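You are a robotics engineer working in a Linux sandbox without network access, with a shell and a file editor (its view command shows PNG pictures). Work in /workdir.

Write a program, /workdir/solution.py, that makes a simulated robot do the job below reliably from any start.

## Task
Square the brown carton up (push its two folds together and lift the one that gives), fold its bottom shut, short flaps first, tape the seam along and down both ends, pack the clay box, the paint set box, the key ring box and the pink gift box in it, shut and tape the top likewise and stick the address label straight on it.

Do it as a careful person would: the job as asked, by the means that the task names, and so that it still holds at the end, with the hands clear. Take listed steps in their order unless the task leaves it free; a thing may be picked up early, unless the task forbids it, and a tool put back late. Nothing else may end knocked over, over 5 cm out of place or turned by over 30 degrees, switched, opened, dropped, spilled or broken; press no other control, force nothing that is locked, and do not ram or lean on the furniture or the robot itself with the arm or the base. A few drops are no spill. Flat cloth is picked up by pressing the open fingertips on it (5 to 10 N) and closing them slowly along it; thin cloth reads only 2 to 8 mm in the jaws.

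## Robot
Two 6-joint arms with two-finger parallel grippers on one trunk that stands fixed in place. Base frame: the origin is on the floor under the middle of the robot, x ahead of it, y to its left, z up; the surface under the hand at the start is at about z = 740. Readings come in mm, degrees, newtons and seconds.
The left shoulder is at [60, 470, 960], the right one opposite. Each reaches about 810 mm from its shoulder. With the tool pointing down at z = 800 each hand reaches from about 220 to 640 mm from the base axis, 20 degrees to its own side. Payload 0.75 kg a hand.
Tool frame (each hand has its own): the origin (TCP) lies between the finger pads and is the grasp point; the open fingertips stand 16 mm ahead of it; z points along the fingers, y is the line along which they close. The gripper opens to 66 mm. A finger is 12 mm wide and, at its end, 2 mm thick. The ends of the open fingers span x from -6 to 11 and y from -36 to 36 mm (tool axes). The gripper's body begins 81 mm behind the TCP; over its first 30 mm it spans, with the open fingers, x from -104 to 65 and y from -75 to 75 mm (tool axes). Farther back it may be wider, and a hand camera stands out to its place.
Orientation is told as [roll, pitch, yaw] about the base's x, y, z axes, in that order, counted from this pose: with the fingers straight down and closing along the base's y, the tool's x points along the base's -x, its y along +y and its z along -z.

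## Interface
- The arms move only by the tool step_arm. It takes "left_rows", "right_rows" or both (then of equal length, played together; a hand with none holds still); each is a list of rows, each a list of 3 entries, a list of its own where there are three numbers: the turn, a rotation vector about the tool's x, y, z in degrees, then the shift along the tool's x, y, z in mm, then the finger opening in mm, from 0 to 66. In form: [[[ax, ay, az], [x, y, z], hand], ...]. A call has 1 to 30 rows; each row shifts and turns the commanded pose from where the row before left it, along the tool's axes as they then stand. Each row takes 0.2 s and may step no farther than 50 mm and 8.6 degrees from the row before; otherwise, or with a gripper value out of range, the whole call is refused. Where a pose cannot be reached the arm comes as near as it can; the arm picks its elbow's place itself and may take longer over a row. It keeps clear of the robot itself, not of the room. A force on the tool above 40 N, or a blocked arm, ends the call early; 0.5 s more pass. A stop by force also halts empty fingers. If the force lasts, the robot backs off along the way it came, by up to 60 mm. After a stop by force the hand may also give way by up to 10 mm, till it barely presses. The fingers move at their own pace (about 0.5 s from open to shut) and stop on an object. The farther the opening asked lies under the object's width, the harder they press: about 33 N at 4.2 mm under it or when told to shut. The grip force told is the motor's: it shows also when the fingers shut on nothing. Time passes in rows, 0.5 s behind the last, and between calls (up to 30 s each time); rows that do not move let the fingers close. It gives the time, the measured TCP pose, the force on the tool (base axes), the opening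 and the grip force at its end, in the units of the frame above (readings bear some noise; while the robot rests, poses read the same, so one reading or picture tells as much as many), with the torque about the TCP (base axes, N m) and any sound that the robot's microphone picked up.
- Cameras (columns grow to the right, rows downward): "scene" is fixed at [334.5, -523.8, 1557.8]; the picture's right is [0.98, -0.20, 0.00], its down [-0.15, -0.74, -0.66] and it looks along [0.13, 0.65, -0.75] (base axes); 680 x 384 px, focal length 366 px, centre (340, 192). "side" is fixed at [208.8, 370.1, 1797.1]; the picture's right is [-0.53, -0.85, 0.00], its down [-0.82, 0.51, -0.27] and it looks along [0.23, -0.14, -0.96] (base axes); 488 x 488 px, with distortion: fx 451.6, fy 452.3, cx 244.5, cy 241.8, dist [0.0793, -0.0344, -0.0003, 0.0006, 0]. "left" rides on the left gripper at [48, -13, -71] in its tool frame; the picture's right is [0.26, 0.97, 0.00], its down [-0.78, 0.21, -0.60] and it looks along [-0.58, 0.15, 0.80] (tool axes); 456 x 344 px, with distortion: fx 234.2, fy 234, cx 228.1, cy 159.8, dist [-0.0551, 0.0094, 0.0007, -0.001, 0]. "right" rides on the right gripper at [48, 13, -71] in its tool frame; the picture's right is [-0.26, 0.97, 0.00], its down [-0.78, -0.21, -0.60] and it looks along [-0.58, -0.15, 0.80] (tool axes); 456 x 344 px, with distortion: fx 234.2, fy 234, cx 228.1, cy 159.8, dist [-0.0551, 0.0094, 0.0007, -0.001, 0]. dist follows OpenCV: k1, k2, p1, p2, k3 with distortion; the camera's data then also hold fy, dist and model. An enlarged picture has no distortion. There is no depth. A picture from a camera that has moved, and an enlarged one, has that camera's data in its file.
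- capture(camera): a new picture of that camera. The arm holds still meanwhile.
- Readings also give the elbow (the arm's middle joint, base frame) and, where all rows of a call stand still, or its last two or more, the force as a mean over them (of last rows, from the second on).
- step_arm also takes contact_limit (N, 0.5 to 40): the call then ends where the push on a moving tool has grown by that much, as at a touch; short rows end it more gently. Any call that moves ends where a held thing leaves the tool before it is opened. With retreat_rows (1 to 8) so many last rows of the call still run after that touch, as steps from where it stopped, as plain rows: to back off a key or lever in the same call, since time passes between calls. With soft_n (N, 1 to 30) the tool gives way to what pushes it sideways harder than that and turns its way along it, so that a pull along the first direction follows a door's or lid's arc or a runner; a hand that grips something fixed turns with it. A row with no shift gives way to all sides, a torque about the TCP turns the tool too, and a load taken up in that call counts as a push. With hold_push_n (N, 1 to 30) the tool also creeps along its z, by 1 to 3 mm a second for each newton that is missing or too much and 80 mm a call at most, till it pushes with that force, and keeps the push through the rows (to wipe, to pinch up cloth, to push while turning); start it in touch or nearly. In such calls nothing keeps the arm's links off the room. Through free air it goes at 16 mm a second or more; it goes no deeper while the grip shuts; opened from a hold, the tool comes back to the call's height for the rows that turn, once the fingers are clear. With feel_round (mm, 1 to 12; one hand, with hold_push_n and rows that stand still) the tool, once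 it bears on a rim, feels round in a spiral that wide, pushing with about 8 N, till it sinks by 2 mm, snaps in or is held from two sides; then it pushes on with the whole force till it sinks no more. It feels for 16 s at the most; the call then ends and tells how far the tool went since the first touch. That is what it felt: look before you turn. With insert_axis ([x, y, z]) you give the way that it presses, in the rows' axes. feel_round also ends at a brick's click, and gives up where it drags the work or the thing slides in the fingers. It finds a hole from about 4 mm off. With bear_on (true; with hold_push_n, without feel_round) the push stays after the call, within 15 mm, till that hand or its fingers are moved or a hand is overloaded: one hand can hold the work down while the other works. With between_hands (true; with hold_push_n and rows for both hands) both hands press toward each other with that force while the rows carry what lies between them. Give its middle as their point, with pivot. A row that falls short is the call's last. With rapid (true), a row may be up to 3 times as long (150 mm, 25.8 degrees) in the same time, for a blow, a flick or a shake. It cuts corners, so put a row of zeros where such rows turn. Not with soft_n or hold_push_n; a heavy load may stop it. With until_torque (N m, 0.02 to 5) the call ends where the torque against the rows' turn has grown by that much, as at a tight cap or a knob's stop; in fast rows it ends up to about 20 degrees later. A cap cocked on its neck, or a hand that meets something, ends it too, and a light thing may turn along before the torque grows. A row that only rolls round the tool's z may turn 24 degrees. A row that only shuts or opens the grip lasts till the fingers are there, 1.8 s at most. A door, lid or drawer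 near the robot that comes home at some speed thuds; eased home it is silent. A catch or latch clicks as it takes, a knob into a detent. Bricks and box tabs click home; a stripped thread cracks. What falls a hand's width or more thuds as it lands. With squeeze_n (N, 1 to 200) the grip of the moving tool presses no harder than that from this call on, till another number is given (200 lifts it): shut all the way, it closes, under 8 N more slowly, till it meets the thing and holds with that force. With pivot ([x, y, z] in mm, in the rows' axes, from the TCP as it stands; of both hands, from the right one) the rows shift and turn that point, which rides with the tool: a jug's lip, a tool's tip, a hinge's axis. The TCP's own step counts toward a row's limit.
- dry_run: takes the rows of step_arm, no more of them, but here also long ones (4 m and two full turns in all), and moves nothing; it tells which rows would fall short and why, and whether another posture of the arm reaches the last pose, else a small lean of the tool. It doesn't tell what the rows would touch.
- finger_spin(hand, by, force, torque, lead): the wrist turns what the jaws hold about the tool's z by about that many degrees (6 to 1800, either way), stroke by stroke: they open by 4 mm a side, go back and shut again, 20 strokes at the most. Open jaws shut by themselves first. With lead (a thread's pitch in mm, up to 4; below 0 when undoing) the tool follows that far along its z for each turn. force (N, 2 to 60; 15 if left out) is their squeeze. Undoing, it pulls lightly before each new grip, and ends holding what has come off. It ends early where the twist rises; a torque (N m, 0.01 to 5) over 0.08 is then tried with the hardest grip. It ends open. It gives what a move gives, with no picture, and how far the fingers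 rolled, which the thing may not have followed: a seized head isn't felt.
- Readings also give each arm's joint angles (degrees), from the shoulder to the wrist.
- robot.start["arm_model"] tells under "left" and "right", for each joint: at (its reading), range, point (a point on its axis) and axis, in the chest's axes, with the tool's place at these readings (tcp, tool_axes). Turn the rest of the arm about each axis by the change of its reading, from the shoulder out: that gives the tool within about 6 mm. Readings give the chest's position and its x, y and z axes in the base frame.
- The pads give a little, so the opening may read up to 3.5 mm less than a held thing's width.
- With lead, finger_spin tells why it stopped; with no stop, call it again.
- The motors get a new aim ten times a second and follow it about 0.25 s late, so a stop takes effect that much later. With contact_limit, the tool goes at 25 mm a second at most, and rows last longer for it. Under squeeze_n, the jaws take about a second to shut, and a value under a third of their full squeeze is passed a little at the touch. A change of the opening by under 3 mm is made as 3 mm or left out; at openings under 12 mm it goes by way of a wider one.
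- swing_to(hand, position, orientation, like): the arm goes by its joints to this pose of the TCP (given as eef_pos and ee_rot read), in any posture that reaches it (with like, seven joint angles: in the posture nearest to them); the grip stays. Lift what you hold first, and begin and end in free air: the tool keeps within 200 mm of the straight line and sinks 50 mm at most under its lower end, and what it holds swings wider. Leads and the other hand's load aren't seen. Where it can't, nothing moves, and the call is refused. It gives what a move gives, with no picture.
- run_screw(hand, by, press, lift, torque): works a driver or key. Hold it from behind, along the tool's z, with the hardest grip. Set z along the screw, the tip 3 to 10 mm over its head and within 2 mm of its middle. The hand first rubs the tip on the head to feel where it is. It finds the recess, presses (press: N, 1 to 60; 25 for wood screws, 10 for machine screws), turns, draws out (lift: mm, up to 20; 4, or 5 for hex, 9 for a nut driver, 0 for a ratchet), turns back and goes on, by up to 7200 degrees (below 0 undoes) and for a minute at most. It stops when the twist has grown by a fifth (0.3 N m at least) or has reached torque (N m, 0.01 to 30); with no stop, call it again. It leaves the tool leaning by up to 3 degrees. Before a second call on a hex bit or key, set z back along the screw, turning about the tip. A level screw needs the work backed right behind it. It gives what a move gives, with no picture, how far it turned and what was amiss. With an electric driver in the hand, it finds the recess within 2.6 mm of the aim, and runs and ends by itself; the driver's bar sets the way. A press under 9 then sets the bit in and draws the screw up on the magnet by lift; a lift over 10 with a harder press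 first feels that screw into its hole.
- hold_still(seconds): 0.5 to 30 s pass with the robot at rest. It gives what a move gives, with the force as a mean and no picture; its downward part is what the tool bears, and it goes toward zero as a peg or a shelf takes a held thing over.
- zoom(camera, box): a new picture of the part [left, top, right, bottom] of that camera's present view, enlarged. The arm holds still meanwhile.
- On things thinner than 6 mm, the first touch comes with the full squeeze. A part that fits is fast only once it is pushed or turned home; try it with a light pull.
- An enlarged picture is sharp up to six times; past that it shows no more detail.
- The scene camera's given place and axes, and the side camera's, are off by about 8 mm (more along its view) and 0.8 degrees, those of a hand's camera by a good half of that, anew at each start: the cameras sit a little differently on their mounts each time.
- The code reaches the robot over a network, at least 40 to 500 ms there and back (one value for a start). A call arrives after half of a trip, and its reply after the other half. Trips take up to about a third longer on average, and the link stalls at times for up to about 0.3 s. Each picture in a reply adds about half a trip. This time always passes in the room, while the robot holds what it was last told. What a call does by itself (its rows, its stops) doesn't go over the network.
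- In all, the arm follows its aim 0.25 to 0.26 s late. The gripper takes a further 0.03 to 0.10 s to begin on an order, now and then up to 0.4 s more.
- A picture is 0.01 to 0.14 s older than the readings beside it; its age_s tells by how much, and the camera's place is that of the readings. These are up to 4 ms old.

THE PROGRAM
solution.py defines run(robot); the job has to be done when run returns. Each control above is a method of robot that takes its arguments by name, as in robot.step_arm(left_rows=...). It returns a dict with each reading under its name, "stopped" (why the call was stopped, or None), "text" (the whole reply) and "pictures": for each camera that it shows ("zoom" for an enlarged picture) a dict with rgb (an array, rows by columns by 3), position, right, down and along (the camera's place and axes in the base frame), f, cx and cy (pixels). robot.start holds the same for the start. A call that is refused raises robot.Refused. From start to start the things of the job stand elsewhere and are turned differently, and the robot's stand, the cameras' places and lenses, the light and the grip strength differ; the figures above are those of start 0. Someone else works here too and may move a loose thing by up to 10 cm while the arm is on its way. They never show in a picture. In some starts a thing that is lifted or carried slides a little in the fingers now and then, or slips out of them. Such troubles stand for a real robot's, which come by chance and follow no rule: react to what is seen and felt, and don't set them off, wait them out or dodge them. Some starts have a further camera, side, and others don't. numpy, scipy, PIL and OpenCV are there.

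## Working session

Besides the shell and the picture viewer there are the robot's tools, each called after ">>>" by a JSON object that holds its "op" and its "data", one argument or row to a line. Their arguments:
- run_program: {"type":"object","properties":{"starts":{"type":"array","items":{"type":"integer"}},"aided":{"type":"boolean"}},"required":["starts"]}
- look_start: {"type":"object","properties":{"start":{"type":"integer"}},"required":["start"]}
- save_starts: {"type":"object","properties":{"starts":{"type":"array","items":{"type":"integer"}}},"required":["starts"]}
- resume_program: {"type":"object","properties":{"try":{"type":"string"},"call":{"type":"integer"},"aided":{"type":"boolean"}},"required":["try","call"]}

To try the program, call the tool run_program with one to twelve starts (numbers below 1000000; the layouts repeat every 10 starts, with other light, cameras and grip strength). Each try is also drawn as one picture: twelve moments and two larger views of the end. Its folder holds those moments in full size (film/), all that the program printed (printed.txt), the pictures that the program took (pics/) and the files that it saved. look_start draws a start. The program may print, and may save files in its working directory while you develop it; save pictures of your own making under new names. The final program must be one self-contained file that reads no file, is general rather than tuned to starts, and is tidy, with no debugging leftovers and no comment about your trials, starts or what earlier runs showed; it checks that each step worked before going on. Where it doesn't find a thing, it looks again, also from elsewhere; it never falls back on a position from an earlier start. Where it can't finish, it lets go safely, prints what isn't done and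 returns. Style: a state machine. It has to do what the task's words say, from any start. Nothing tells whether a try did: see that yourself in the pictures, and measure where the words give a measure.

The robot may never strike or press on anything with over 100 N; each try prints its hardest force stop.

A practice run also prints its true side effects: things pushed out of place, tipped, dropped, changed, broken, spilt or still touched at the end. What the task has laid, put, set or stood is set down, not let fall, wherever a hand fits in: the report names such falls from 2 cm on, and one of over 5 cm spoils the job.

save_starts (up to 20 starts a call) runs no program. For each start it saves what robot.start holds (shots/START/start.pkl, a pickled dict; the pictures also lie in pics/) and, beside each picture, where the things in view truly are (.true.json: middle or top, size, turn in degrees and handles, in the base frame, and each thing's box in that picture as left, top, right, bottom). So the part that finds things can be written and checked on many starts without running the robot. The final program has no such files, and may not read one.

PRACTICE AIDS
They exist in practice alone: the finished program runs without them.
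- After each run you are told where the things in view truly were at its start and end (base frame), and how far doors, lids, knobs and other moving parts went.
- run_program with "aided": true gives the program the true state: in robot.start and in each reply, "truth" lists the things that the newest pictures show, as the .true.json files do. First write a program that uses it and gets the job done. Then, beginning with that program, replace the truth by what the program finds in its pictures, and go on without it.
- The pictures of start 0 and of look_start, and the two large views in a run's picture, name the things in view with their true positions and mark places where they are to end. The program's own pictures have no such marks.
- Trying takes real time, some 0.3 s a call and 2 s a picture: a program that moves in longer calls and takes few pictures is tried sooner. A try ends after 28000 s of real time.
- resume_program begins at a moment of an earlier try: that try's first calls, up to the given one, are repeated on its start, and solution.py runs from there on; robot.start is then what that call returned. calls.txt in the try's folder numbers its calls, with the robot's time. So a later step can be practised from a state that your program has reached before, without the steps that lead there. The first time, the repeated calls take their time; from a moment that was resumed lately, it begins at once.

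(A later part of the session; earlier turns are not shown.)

View /workdir/pics/m.png

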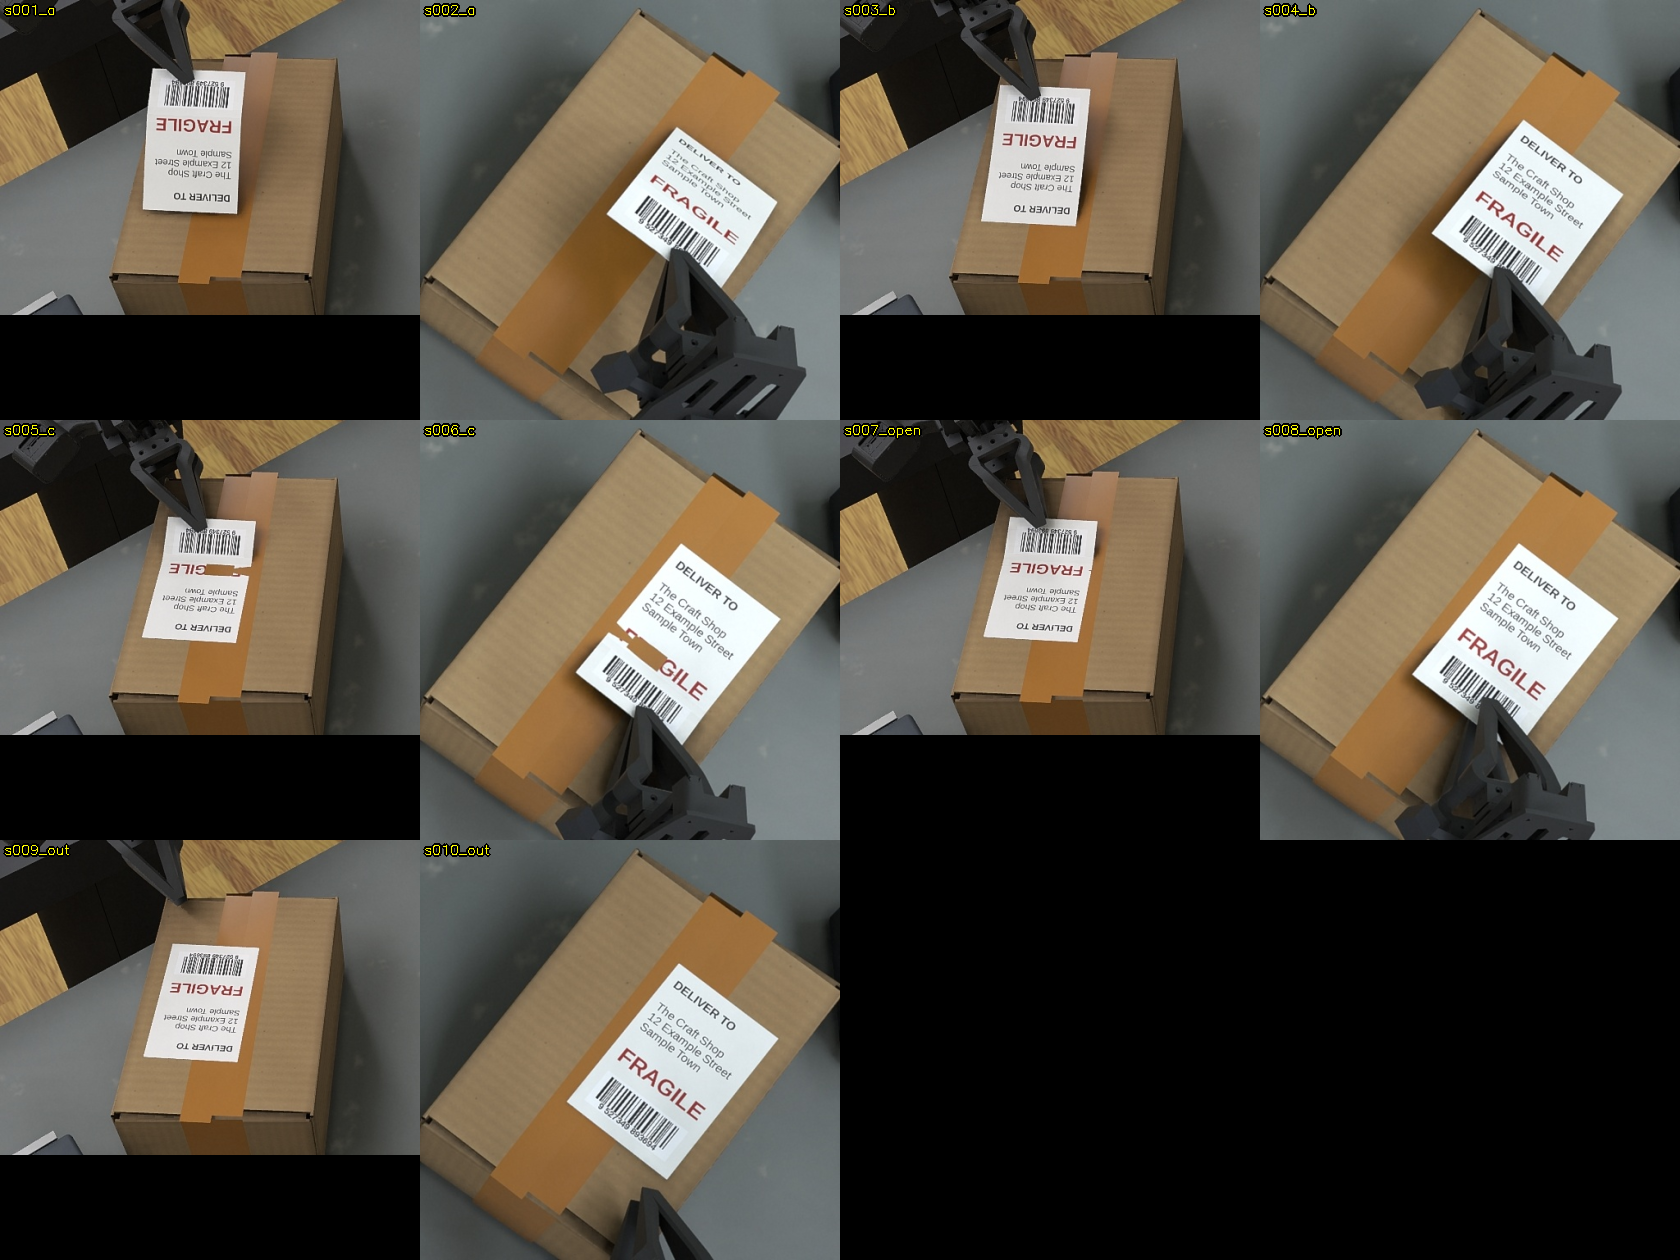

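```bash
cd /workdir/dev; for f in t10 t13 t16 t17 t22 t23 t27 t43; do echo "## $f"; cat $f.py; done
```

```text
## t10
def run(robot):
    g = begin(robot); C = A(430, 40, 800)
    # slide the carton toward the robot and to the left with two fingertips
    R0 = DOWN
    g.swing('left', *tip(A(430, 130, 800), R0)); g.swing('right', *tip(A(430, -80, 800), R0))
    g.move2([tip(A(430, 130, 747), R0)], [tip(A(430, -80, 750), R0)], step=8); g.rep('press')
    g.move2([tip(A(380, 190, 747), R0)], [tip(A(380, -20, 750), R0)], step=8); g.rep('slid')
    g.move2([tip(A(380, 190, 820), R0)], [tip(A(380, -20, 820), R0)], step=12)
    g.snap('slid', C, 520); g.ang()
    c = g.truth['brown carton']; G = rot(Z, c['yaw']+90); O = A(*c['centre'][:2], 0)
    RL = G@rot(X, -15)@DOWN; RR = G@rot(X, 15)@DOWN
    L = lambda y, z: at(O+G@A(0, y, z), RL, (0, 33, 16))
    Rr = lambda y, z: at(O+G@A(0, y, z), RR, (0, -33, 16))
    g.move2([L(116, 800), L(116, 755)], [Rr(-266, 800), Rr(-266, 755)], step=12)
    g.move2([L(116, 740)], [Rr(-266, 747.5)], step=4); g.rep('down')
    g.snap('down', C, 520); g.ang()
    g.save('touch'); g.O, g.G = O, G
    for d in (8, 16, 24, 32, 40):
        ok = g.move2([L(116-d, 740+d*.05)], [Rr(-266+d, 747.5+d*.15)], step=3); g.rep(f'd{d}')
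        g.snap(f'd{d}', C, 520); g.ang()
        if not ok or abs(g.truth['brown carton back wall']['now']) < 170: break
    g.snap('r', cam='right'); g.snap('l', cam='left')
## t13
def run(robot):
    g = begin(robot, '018', 'touch'); C = A(420, 60, 820)
    c = g.truth['brown carton']; G = rot(Z, c['yaw']+90); O = A(*c['centre'][:2], 0)
    L = lambda y, z, x=0, t=28: at(O+G@A(x, y, z), G@rot(X, -t)@DOWN, (0, -2, 16))+(0,)
    Rr = lambda y, z, x=0, t=15: at(O+G@A(x, y, z), G@rot(X, t)@DOWN, (0, -33, 16))
    def look(n): g.rep(n); g.snap(n, C, 600); g.ang()
    g.move('left', (g.goal('left')[0]+Z*30,), L(118, 775), L(118, 743), step=8)
    g.move2([L(116-8, 742.5)], [Rr(-266+8, 748.5)], step=3)
    g.move2([L(116-26, 743, -5)], [Rr(-266+26, 753, -6)], step=3); look('squeeze')
    def both(th):
        t = math.radians(th); sq = np.interp(th, [2, 15, 35, 60, 90], [26, 26, 18, 10, 6]); sh = -np.interp(th, [15, 90], [0, 60])
        r = 150-np.interp(th, [10, 45], [0, 16])
        return (L(110-sq+sh, 743+sq*.08, -sq*.3, t=np.interp(th, [40, 90], [28, 44])),
                Rr(-110-r*math.cos(t)-3*math.sin(t)+sq+sh, 744+r*math.sin(t)+sq*.3, -sq*.4, t=np.interp(th, [8, 45, 90, 140], [15, 40, 45, 25])))
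    for a, b in ((2, 15), (15, 35), (35, 60), (60, 90)):
        w = [both(t) for t in np.linspace(a, b, 11)[1:]]
        g.move2([x[0] for x in w], [x[1] for x in w], n=1); look(f'th{b}')
    g.save('sq')
    w = [both(t) for t in np.linspace(90, 104, 7)[1:]]
    g.move2([(x[0][0]+A(0, 3*i, 0), x[0][1]) for i, x in enumerate(w)], [x[1] for x in w], n=1); look('th104')
    g.move('left', (g.goal('left')[0]+A(0, 60, 70),), (g.goal('left')[0]+A(0, 140, 130),), step=12); look('leftoff')
    g.save('off')
    g.move('right', *[both(t)[1] for t in np.arange(108, 131, 4)], step=12); look('th130')
    g.move('right', *[both(t)[1] for t in np.arange(126, 70, -4)], step=12); look('back')
## t16
def run(robot):
    g = begin(robot, '021', 'off'); C = A(400, 100, 820)
    def look(n): g.rep(n, 'right'); g.snap(n, C, 600); g.ang(); g.log(g.truth['brown carton left wall'].get('now'), g.truth['brown carton right wall'].get('now'))
    g.swing('left', A(300, 480, 1050), DOWN)
    def corner(th, dz=0, out=3, r=146):
        c = g.truth['brown carton']; G = rot(Z, c['yaw']+90); O = A(*c['centre'][:2], 0)
        t = math.radians(th); P = A(-6, -110-r*math.cos(t)-out*math.sin(t), 743.5+r*math.sin(t)-out*math.cos(t)+dz)
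        return at(O+G@P, G@rot(X, 45)@DOWN, (0, -33, 16))+(66,)
    g.move('right', *[corner(t, np.interp(t, [104, 130, 150], [-12, -10, -6])) for t in np.linspace(106, 132, 7)], step=15); look('132')
    g.move('right', *[corner(t, -2) for t in np.linspace(128, 100, 8)], step=15); look('100')
    g.save('b100')
    for i in range(5):
        p, R = g.goal('right'); g.move('right', (p+A(0, -10, 3),), step=3); look('out')
    p, R = g.goal('right'); g.move('right', (p+A(0, -40, 50),), step=10); look('free')
    g.call('hold_still', seconds=15); look('later')
    g.save('free')
## t17
def run(robot):
    g = begin(robot, '027', 'free'); C = A(400, 60, 860)
    def look(n): g.rep(n, 'left'); g.snap(n, C, 620); g.ang()
    c = g.truth['brown carton']; G = rot(Z, c['yaw']+90); b = g.truth['brown carton back wall']
    P = A(*b['centre'])+G@A(-47, 0, 0)
    R0 = G@aimx(X, Y); R1 = rot(Y, 8)@R0
    g.swing('right', A(300, -350, 1050), DOWN)
    g.swing('left', P-G@X*110+Z*100, R0, like=A(60, 0, 120, 80, 90, 0))
    g.move('left', tip(P-G@X*95+Z*5, R1)+(40,), tip(P, R1), tip(P, rot(Y, 5)@R0), step=12); look('in')
    g.grip('left', 0); look('shut')
    g.move('left', tip(P+A(-10, 20, 30), rot(Y, 5)@R0), step=8); look('lift')
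    g.move('left', tip(A(400, 80, 980), rot(Y, 45)@R0), step=12, turn=4); look('45')
    g.move('left', tip(A(455, 80, 945), rot(Y, 90)@R0), step=12, turn=4); look('90')
    g.move('left', tip(A(455, 80, 912), rot(Y, 90)@R0), step=4); look('down')
    g.grip('left', 24); look('open')
    g.move('left', tip(A(455, 80, 945), rot(Y, 90)@R0), tip(A(455, 100, 1010), rot(X, -25)@rot(Y, 90)@R0), step=10); look('free')
    g.snap('s', C, 500, cam='side'); g.ang(); g.tr('carton')
    g.save('stand')
## t22
def run(robot):
    g = begin(robot, '029', 'stand'); C = A(400, 40, 930)
    def look(n): g.rep(n); g.snap(n, C, 480, cam='side'); g.ang()
    P = A(379, 211, 908); RL = rot(Z, -15.7)@DOWN
    g.move('left', tip(P+Z*105, RL)+(30,), tip(P, RL), step=12); g.grip('left', 0); look('held')
    Q = A(400, 141.5, 908)
    g.move('left', tip(P+Z*10, RL), tip(Q+Z*10, RL), tip(Q, RL), step=8, turn=3); look('moved')
    g.save('held')
    H = A(400, -80, 913.5); n = -Y; w = X
    s = fork_pose(H, n, w, 0, out=14, side=15)
    g.swing('right', s[0]+Z*70-Y*30, s[1], like=A(50, 0, 100, 30, 70, 90))
    g.move('right', s, fork_pose(H, n, w, 0, out=14), step=8); look('at')
    g.move('left', tip(Q, DOWN), turn=2)
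    g.move('right', fork_pose(H, n, w, 0, out=2, side=-3), step=6); look('sq')
    last = 0
    for al in (25, 50, 75):
        g.move('right', *[fork_pose(H, n, w, a, out=-3, side=-3-min(a, 20)*.3) for a in np.arange(last+5, al+1, 5)]); look(f'a{al}'); last = al
    g.move('right', *[fork_pose(H, n, w, a, out=5, side=3) for a in np.arange(70, 20, -5)], fork_pose(H, n, w, 0, out=50, side=3)); look('back')
    g.save('first')
    fl = 1
    g.move('right', push_pose(H, n, 10, 50, 35, fl, out=50), push_pose(H, n, 30, 40, 35, fl)); look('on')
    last = 30
    for al in (90, 110, 130):
        g.move('right', *[push_pose(H, n, a, 40, np.interp(a, [90, 130], [35, 22]), fl, out=-2) for a in np.arange(last+5, al+1, 5)]); look(f'b{al}')
        g.move('right', *[push_pose(H, n, a, 40, 35, fl) for a in np.arange(al-5, 45, -5)]); look(f'r{al}'); last = 50
    g.save('free')
## t23
def run(robot):
    g = begin(robot, '035', 'free'); C = A(400, 40, 930)
    def look(n): g.rep(n); g.snap(n, C, 480, cam='side'); g.ang()
    O, e, w = frame(g)
    g.move('right', (g.goal('right')[0]+A(0, -40, 80),))
    g.grip('left', 24); g.move('left', (g.goal('left')[0]+Z*50,), (g.goal('left')[0]+A(-20, 100, 130),))
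    RR = aimx(-Z*cos(10)+e*sin(10), e); P = O-w*76.75-e*5+Z*914
    g.swing('right', *tip(P+Z*110-e*40, aimx(-Z*cos(25)+e*sin(25), e)), like=A(50, 0, 100, 30, 70, 120))
    g.move('right', tip(P+Z*100-e*40, aimx(-Z*cos(25)+e*sin(25), e))+(24,), tip(P+Z*60-e*10, aimx(-Z*cos(20)+e*sin(20), e)), tip(P, RR), step=12); g.grip('right', 0); look('held')
    H = O+e*110+Z*913.5
    g.move('left', push_pose(H, e, 0, 90, 40, 1, out=40), push_pose(H, e, 0, 45, 40, 1, out=6)); look('at')
    g.move('left', *[push_pose(H, e, a, np.interp(a, [0, 60], [45, 40]), np.interp(a, [0, 90, 140], [40, 35, 18]), 1, out=-3) for a in np.arange(5, 146, 5)]); look('in')
    g.move('left', *[push_pose(H, e, a, 40, np.interp(a, [0, 90, 140], [40, 35, 18]), 1) for a in np.arange(140, 40, -10)], push_pose(H, e, 20, 80, 40, 1, out=80)); look('out')
    g.save('shorts')
    O2 = A(410, 0, 0); T = rot(Z, 62)
    path = [tip(O+(O2-O)*k+rot(Z, 62*k)@(P-O)+Z*dz, rot(Z, 62*k)@RR) for k, dz in ((0, 10), (.25, 10), (.5, 10), (.75, 10), (1, 10), (1, 0))]
    g.move('right', *path, step=10, turn=3); g.grip('right', 24)
    g.move('right', (g.goal('right')[0]+Z*90,)); look('turned')
    g.save('turned')
    g.log(frame(g)); O, e, w = O2, T@e, T@w
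    def both(al, r=50, out=0, t=50): return [two_pose(O+s*w*75+Z*917, s*w, al, r, t, out, flip=1) for s in (1, -1)]
    def go(ws, **kw): g.move2([x[0] for x in ws], [x[1] for x in ws], **kw)
    g.move('right', (g.goal('right')[0]-w*80+Z*10,))
    s = both(0, 100, 40)
    g.swing('left', *s[0][:2], like=A(30, 0, 100, 30, 70, 0)); g.swing('right', *s[1][:2], like=A(30, 0, 100, 30, 70, 0))
    go([s, both(0, out=10)]); look('lat')
    last = 0
    for al in (40, 95):
        go([both(a, out=-6) for a in np.arange(last+5, al+1, 5)]); look(f'l{al}'); last = al
    g.save('longs')
    go([both(a) for a in np.arange(85, 20, -10)]); look('rel')
    g.save('rel')
## t27
def run(robot):
    g = begin(robot, '038', 'c0'); C = A(400, 40, 930)
    def look(n): g.snap(n, C, 480, cam='side'); g.log(n, 't', g.r['time_s'], [g.truth['brown carton '+k]['now'] for k in ('left bottom flap', 'right bottom flap', 'front bottom flap', 'back bottom flap', 'left wall') if 'brown carton '+k in g.truth], g.arm['left'].force, g.arm['right'].force, g.arm['left'].opening, g.arm['right'].opening)
    look('start')
    O, e, w = frame(g)
    P = lambda s, c, d, jaw: straddle(O+s*e*110+Z*913.5, s*e, c, d, jaw, s, roll=-10, side=-15*s)
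    def go(*ws): g.move2([P(1, *x) for x in ws], [P(-1, *x) for x in ws], step=12)
    go((-5, -70, 66), (9, -25, 66)); look('over')
    for o in (18, 12, 0):
        go((9, 32, 66)); look('down')
        go((4, 32, o), (4, 32, o), (4, 32, o), (4, 32, o)); look(f'shut{o}')
        go((9, 32, 66), (9, 32, 66), (9, -25, 66)); look('rest')
        g.save(f'o{o}')
## t43
def run(robot):
    g = begin(robot, '040', 'o0'); C = A(400, -20, 930)
    def look(n): g.rep(n); g.snap(n, C, 480, cam='side'); g.ang()
    O, e, w = frame(g); g.extra = [carton_block(O, e)]
    g.move2([(g.goal('left')[0]+Z*70,)], [(g.goal('right')[0]+Z*70,)])
    g.go('left', A(380, 300, 1060), DOWN)
    RR = aimx(-Z*cos(10)+e*sin(10), e); P = O-w*76.75-e*5+Z*930
    g.go('right', *tip(P+Z*85-e*40, aimx(-Z*cos(25)+e*sin(25), e)), 24)
    g.move('right', tip(P+Z*45-e*10, aimx(-Z*cos(20)+e*sin(20), e)), tip(P, RR), step=12); g.grip('right', 0)
    O2 = A(420, -45, 0); da = 140-math.degrees(math.atan2(e[1], e[0])); T = rot(Z, da)
    path = [tip(O+(O2-O)*k+rot(Z, da*k)@(P-O)+Z*dz, rot(Z, da*k)@RR) for k, dz in ((0, 6), (.25, 6), (.5, 6), (.75, 6), (1, 6), (1, 0))]
    g.move('right', *path, step=10, turn=3); g.grip('right', 24)
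    g.move('right', (g.goal('right')[0]+Z*75,)); look('turned')
    O, e, w = frame(g) if 'DRY' not in os.environ else (O2, T@e, T@w); g.log(O, e)
    g.extra = [carton_block(O, e)]
    def both(al, r=50, out=0, f=0):
        F = -f*(w*cos(al)+Z*sin(al)); lw = np.interp(al, [0, 90], [29, 42]); d = out+5.5
        RL = aim(-w*sin(lw)-(Z*cos(25)+e*sin(25))*cos(lw), w)
        return [tip(O+w*(75+d*cos(al)-r*sin(al))+Z*(917+r*cos(al)+d*sin(al)), RL)+(0, F), two_pose(O-w*75+Z*917, -w, al, r, 40, out, flip=-1)+(F-2*w*(F@w),)]
    def go(ws, **kw): g.move2([x[0] for x in ws], [x[1] for x in ws], **kw)
    s = both(0, 62, 24)
    g.go('right', *s[1][:3]); g.go('left', *s[0][:3])
    go([both(0, out=10)]); look('lat')
    last = 0
    for al in (20, 50, 92):
        go([both(a, out=-2, f=min(9, a/4)) for a in np.arange(last+4, al+1, 4)]); look(f'l{al}'); last = al
    go([both(a) for a in np.arange(85, 20, -10)]); look('rel')
    g.extra = [carton_block(O, e, 975)]; t = e
    g.move2([(g.goal('left')[0]+w*20+Z*35,)], [(g.goal('right')[0]-w*40+Z*40,)])
    g.go('right', A(400, -400, 950), rot(Z, 170)@DOWN)
    RL = aimx(-Z*cos(35)-t*sin(35), t); P = O+t*35
    g.go('left', *tip(P+Z*1000, RL), 66)
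    g.move('left', tip(P+Z*965, RL), tip(P+Z*921, RL)+(66, -Z*18), step=8); look('astride')
    g.save('astride'); g.extra = [carton_block(O, e, 925)]
    if 'DRY' in os.environ: g.truth['red tape gun'] = dict(centre=[455,-405,769],yaw=0,handles=[[361,-422,769]])
    G = np.eye(3); Cr = A(455, -405, 769)-G@A(-141.5, 50.5, 0); a = g.arm['right']
    p, R = gun_arc(Cr, G, 0, 88, -6)
    g.go('right', p-R[:, 2]*70, R, 50); g.move('right', (p, R), step=10); g.settle('right'); g.grip('right', 0); g.rep('grip', 'right')
    peek(g); gun_state(g)
    Gt = gun_in_tool(56); Ot = NIP-Gt@PIVOT
    a.load = (.33, NIP)
    g.move('right', *[gun_arc(Cr, G, k, max(56, 88-k), -6-k*.12) for k in range(5, 51, 5)], step=12)
    peek(g); gun_state(g)
    a.load = (GUN_MASS, Ot+Gt@GUN_COM); a.held = gun_balls(Ot, Gt)
    g.move('right', (g.goal('right')[0]+Z*60,), step=10)
    peek(g); gun_state(g)
    g.go('right', *gun_tool(O-t*120-w*150+Z*930, gun_axes(t, 0), 56), step=30, turn=5); peek(g); gun_state(g); g.snap('gun', O+Z*1000, 700)
    g.save('ready')
```

```bash
cd /workdir/dev; for f in t7 cal vis fitarm dry; do echo "## $f"; cat $f.py; done; ls ../runs/087_start9 ../runs/087_start9/pics ../shots/3 ../shots/3/pics; du -sh ../runs; df -h /workdir | tail -1
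```

```text
## t7
CAMT = {'left': (A(48,-13,-71), A(-0.58,0.15,0.80)), 'right': (A(48,13,-71), A(-0.58,-0.15,0.80))}
def run(robot):
    g = begin(robot); rng = np.random.default_rng(1); out = []
    park = {'left': A(330,480,1080), 'right': A(330,-480,1080)}
    for h in SIDES: g.swing(h, park[h], DOWN)
    for h in SIDES:
        k = 0
        while k < 22:
            th = rng.uniform(0, 80); az = rng.uniform(-180, 180)
            z = rot(Z, az)@rot(Y, -th)@-Z
            R = aimx(z, -Z+0.01*X)@rot(Z, rng.uniform(-120, 120) if th > 15 else rng.uniform(-180,180))
            al = R@CAMT[h][1]
            if al[2] > -0.55: continue
            cam = A(430, 25, 750)-al*rng.uniform(270, 360); p = cam-R@CAMT[h][0]
            qs = [q for q in ik(h, p, R) if margin(q) > 8 and abs(q[3]) < 110 and q[2] > 25]
            if not qs or p[2] < 900 or (p-R[:,2]*200)[2] < 960 or p[0] > 560 or p[0] < 230 or (p-R[:,2]*200)[0] < 150: continue
            try: g.swing(h, p, R, like=qs[0])
            except robot.Refused as e:
                g.log('refused', e); continue
            k += 1
            for j in range(2 if k % 3 == 0 else 1):
                if j:
                    d = rng.normal(size=3)*12; v = rng.normal(size=3)*3
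                    g.move(h, (p+d, from_rotvec(v)@R), (p, R), step=5, turn=2)
                g.call('hold_still', seconds=0.5)
                rd = {a: b for a, b in g.r.items() if a not in ('text', 'truth')}
                r = g.call('capture', camera=h)
                out.append((h, g.cmd[h], rd, r['pictures'][h]))
        g.swing(h, park[h], DOWN)
    pickle.dump(out, open('calib.pkl', 'wb'))
## cal
from kin import *
from vis import project
import pickle, glob, sys
from scipy.optimize import least_squares
T=3.5
def panels(skew, flaps=np.zeros((2,4))):
    s=math.radians(skew); d=150*A(math.cos(s),math.sin(s),0)
    P=[A(-110,-75,0),A(110,-75,0)]; P+=[P[1]+d,P[0]+d]
    out=[]
    for i in range(4):
        a,b=P[i],P[(i+1)%4]; u=unit(b-a); n=np.cross(u,Z); hh=50.5 if i%2==0 else 47
        out.append((a-Z*hh,b-a,Z*2*hh,n*T))
        for e,sg in enumerate((1,-1)):
            f=math.radians(flaps[e][i]); v=sg*Z*math.cos(f)-n*math.sin(f); m=n*math.cos(f)+sg*Z*math.sin(f)
            out.append((a+u*3+sg*Z*hh,b-a-6*u,v*75,m*T))
    return np.array(out)
CORN=np.array([[i,j,k] for i in (0,1) for j in (0,1) for k in (0,1)],float)
EDG=[(a,b) for a in range(8) for b in range(a+1,8) if np.abs(CORN[a]-CORN[b]).sum()==1]
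def corners(B): return B[:,None,0]+np.einsum('ck,pkd->pcd',CORN,B[:,1:])
def hits(B,o,P):
    inv=np.linalg.inv(B[:,1:]); a=np.einsum('pd,pdk->pk',o-B[:,0],inv); d=np.einsum('nd,pdk->npk',P-o,inv)
    t0=(0-a)/d; t1=(1-a)/d
    lo=np.minimum(t0,t1).max(2); hi=np.maximum(t0,t1).min(2)
    return ((lo<hi)&(hi>0)).any(1)
def silhouette(B,o,step=8):
    C=corners(B); pts=[];dirs=[]
    for c in C:
        for a,b in EDG:
            L=np.linalg.norm(c[b]-c[a])
            if L<10: continue
            n=int(L/step); t=(np.arange(n)+.5)/n
            pts.append(c[a]+t[:,None]*(c[b]-c[a])); dirs.append(np.tile((c[b]-c[a])/L,(n,1)))
    pts=np.vstack(pts); dirs=np.vstack(dirs)
    n=np.cross(dirs,pts-o); n/=np.linalg.norm(n,axis=1)[:,None]
    hp=hits(B,o,pts+n*.3)|hits(B,o,pts+n*5); hm=hits(B,o,pts-n*.3)|hits(B,o,pts-n*5)
    k=hp!=hm
    return pts[k], dirs[k], np.where(hp[k,None],-n[k],n[k])
def moved(c,x):
    R=from_rotvec(x[:3]); d=dict(c); d['position']=c['position']+x[3:6]
    for k in ('right','down','along'): d[k]=R@c[k]
    return d
def ortho(c):
    M=np.array([c['right'],c['down'],c['along']]); U,_,V=np.linalg.svd(M); M=U@V
    d=dict(c); d['right'],d['down'],d['along']=M; return d
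def fitcam(c,B):
    im=cv2.GaussianBlur(c['rgb'].astype(np.float32),(0,0),0.7); S=im.sum(2)+1
    br=(im[...,0]-im[...,2])/S
    card=np.clip(br/0.14,0,1.1).astype(np.float32); lum=(S/3).astype(np.float32)
    x=np.zeros(6); H,W=card.shape
    for rng in (28,20,12,7,4,3):
        cc=moved(c,x); P,D,N=silhouette(B,cc['position'])
        uv=project(cc,P); t=project(cc,P+D)-uv; n=np.stack([t[:,1],-t[:,0]],1); n/=np.linalg.norm(n,axis=1)[:,None]
        n*=np.sign(((project(cc,P+N)-uv)*n).sum(1))[:,None]
        s=np.arange(-rng-3,rng+3.01,.5); q=(uv[:,None]+s[None,:,None]*n[:,None]-.5).astype(np.float32)
        pr=cv2.remap(card,q[...,0],q[...,1],1,borderValue=np.nan); lu=cv2.remap(lum,q[...,0],q[...,1],1)
        g=np.nan_to_num(pr[:,4:-8]-pr[:,8:-4])*(lu[:,12:]>55)*(pr[:,12:]<.35)*np.exp(-.5*(s[6:-6]/rng)**2)
        k=g.argmax(1); ok=g.max(1)>.25
        w=np.maximum(g-.5*g.max(1,keepdims=True),0)*(np.abs(np.arange(g.shape[1])-k[:,None])<5)
        off=(w*s[6:-6]).sum(1)/(w.sum(1)+1e-9)
        tg=(uv+off[:,None]*n)[ok]; P=P[ok]; n=n[ok]
        f=lambda x: np.r_[((project(moved(c,x),P)-tg)*n).sum(1), x[:3]/20, x[3:]/(10 if rng>10 else 40)]
        r=least_squares(f,x,loss='cauchy',f_scale=max(.6,rng/6)); x=r.x
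    cov=np.linalg.inv(r.jac.T@r.jac)
    return x,ok.sum(),np.median(np.abs(r.fun)),np.sqrt(np.diag(cov))
if __name__=='__main__':
    np.set_printoptions(precision=1,suppress=True,linewidth=200)
    B=panels(2); R=np.column_stack([-Y,Z,-X]); B=B@R.T; B[:,0]+=A(430,100,818.5)
    for run in sys.argv[1:]:
        D=pickle.load(open(run+'/calib.pkl','rb')); out=[]
        for h,cmd,rd,pic in D:
            pic=ortho(pic); x,n,res,sd=fitcam(pic,B)
            out.append((h,cmd,rd,pic,x,n,res,sd))
        pickle.dump(out,open(run+'/fit.pkl','wb'))
        for h,cmd,rd,pic,x,n,res,sd in out[::3]:
            p=A(*rd[h+'_eef_pos']); Rt=from_rpy(rd[h+'_ee_rot'])
            dp=pic['position']+x[3:]+from_rotvec(x[:3])@(p-pic['position'])-p
            print(h[0],q6(rd[h+'_joint angles']).round(0),'rot',x[:3],'tool',Rt.T@x[:3],'tcp',dp,n,round(res,2),sd[3:].max().round(1))
## vis
import json, numpy as np, cv2
def load(path):
    d = json.load(open(path[:-4]+'.json')); d['rgb'] = cv2.imread(path)[:,:,::-1].copy(); return d
def project(c, P):
    P = np.asarray(P, float); M = np.array([c['right'], c['down'], c['along']], float)
    v = (P - np.array(c['position'])) @ M.T
    x, y = v[...,0]/v[...,2], v[...,1]/v[...,2]
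    if c.get('dist') is not None:
        k1,k2,p1,p2,k3 = c['dist']; r2 = x*x+y*y; g = 1+k1*r2+k2*r2*r2+k3*r2**3
        x, y = x*g+2*p1*x*y+p2*(r2+2*x*x), y*g+p1*(r2+2*y*y)+2*p2*x*y
    return np.stack([c['f']*x+c['cx'], c.get('fy',c['f'])*y+c['cy']], -1)
def ortho(c, x0,x1,y0,y1,z,s,grid=20):
    xs = np.arange(x0,x1,1/s); ys = np.arange(y1,y0,-1/s)
    P = np.stack(list(np.meshgrid(xs,ys))+[np.full((len(ys),len(xs)),float(z))],-1)
    uv = (project(c,P)-0.5).astype(np.float32)
    im = cv2.remap(c['rgb'],uv[...,0],uv[...,1],cv2.INTER_CUBIC)[:,:,::-1].copy()
    ov = im.copy()
    for x in range(int(np.ceil(x0/grid)*grid),x1,grid):
        u=int((x-x0)*s); cv2.line(ov,(u,0),(u,im.shape[0]),(0,255,0),1); cv2.putText(im,str(x),(u+1,10),0,0.35,(0,255,255),1)
    for y in range(int(np.ceil(y0/grid)*grid),y1,grid):
        v=int((y1-y)*s); cv2.line(ov,(0,v),(im.shape[1],v),(0,255,0),1); cv2.putText(im,str(y),(0,v-1),0,0.35,(0,255,255),1)
    return cv2.addWeighted(im,0.8,ov,0.2,0)
## fitarm
from kin import *
import pickle,sys
from scipy.optimize import least_squares
np.set_printoptions(precision=2,suppress=True,linewidth=200)
def axes(side,q):
    s=SG[side]; p,R,el,wr=fk(side,q,True)
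    R1=rot(Z,s*q[0]); R3=R1@rot(Y,q[1]+q[2]-90); R4=R3@rot(X,s*q[3])
    ax=[s*Z,R1@Y,R1@Y,s*R3@X,R4@Y,s*R[:,2]]; pt=[SH[side],SH[side],el,wr,wr,wr]
    return np.array(ax),np.array(pt),p,R,el,wr
def gtorque(side,q):
    ax,pt,p,R,el,wr=axes(side,q)
    ms=[(0.79,SH[side]+(el-SH[side])*.67,1),(0.32,el+(wr-el)*.35,2),(0.41,el+(wr-el)*.85,3),(0.115,wr+R[:,2]*45,4),(0.55,wr+R[:,2]*100-R[:,0]*5,5)]
    t=np.zeros(6)
    for m,c,k in ms:
        for j in range(k+1): t[j]+=np.dot(ax[j],np.cross((c-pt[j])/1000,-Z*9.81*m))
    return t
for run in ('013_start1','013_start9'):
    D=pickle.load(open(f'../runs/{run}/fit.pkl','rb'))
    for h in ('left','right'):
        E=[d for d in D if d[0]==h and d[5]>40]
        Q=[q6(d[2][h+'_joint angles']) for d in E]; TQ=[gtorque(h,q) for q in Q]
        def res(x,mode):
            out=[]
            for d,q,t in zip(E,Q,TQ):
                pic=d[3]; p,R=fk(h,q)
                dq=x[:6].copy()
                if mode>0: dq=dq+x[12:18]*t
                if mode>1: dq=dq+x[18:24]*np.tanh(t/0.03)
                p2,R2=fk(h,q+dq)
                c=R.T@(pic['position']-p)
                ct=p2+R2@(c+x[9:12]); Rt=R2@from_rotvec(x[6:9])@R.T
                cm=pic['position']+d[4][3:]; Rm=from_rotvec(d[4][:3])
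                # compare at the looked-at point, and in rotation
                v=A(430,25,748)-cm
                out.append(np.r_[ct+Rt@Rm.T@v-(cm+v), rotvec(Rt@Rm.T)*2])
            return np.array(out)
        for mode in (0,1,2):
            f=lambda x: np.r_[res(x,mode).ravel(), x[:6]/3, x[6:9]/.5, x[9:12]/4, x[12:]/2]
            r=least_squares(f,np.zeros(24),loss='soft_l1')
            e=res(r.x,mode)
            print(run,h,mode,len(E),'rms',np.sqrt((e**2).mean(0)),'med',np.median(np.abs(e),0))
            print('    off',r.x[:6],'cam',r.x[6:12],'\n    flex',r.x[12:18],'play',r.x[18:])
## dry
"""kinematic dry run of solution.py with a perfect fake robot"""
import sys,pickle,os,shutil
os.makedirs('/tmp/dry',exist_ok=True); os.chdir('/tmp/dry'); open('log.txt','w')
exec(open('/workdir/solution.py').read())
st=pickle.load(open(f'/workdir/shots/{sys.argv[1] if len(sys.argv)>1 else 9}/start.pkl','rb'))
st['truth']=sum([json.load(open(f))['things'] for f in glob.glob(f'/workdir/shots/{sys.argv[1] if len(sys.argv)>1 else 9}/pics/*.true.json')],[])
class Fake: start=st
def call(s,name,**kw):
    s.n+=1; s.seen=[]
    if name in('step_arm','swing_to'):
        for h,a in s.arm.items():
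            a.qr=a.qd-a.off; a.raw=fk(h,a.qr)
            if h+'_rows' in kw or kw.get('hand')==h: print(s.n,name,h,len(kw.get(h+'_rows',[])),a.qd.round(0),a.goal[0])
    return dict(st,text='',stopped=None,pictures={k:st['pictures']['scene'] for k in ('zoom','scene','left','right','side')})
Rig.call=call; Rig.ang=lambda s:0
Rig.snap=lambda *a,**k:0
os.remove=lambda f:0
run(Fake)
../runs/087_start9:
calls.txt
ck_held.pkl
ck_over.pkl
film
film.png
log.txt
pics
printed.txt
s001_pinch.jpg
s002_pinch.jpg
s003_pinch.jpg
s004_peel.jpg
s005_peel.jpg
s006_peel.jpg
s007_up.jpg
s008_up.jpg
s009_up.jpg
s010_over.jpg
s011_over.jpg
s012_over.jpg
solution.py

../runs/087_start9/pics:
611_zoom.json
611_zoom.png
619_zoom.json
619_zoom.png
620_zoom.json
620_zoom.png
621_right.json
621_right.png
623_zoom.json
623_zoom.png
624_zoom.json
624_zoom.png
625_right.json
625_right.png
627_zoom.json
627_zoom.png
628_zoom.json
628_zoom.png
629_right.json
629_right.png
631_zoom.json
631_zoom.png
632_zoom.json
632_zoom.png
633_right.json
633_right.png

../shots/3:
pics
start.pkl

../shots/3/pics:
000_left.json
000_left.png
000_left.true.json
000_right.json
000_right.png
000_right.true.json
000_scene.json
000_scene.png
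000_scene.true.json
000_side.json
000_side.png
000_side.true.json
1.1G	../runs
/dev/vda        252G  2.7G   79G   4% /
```

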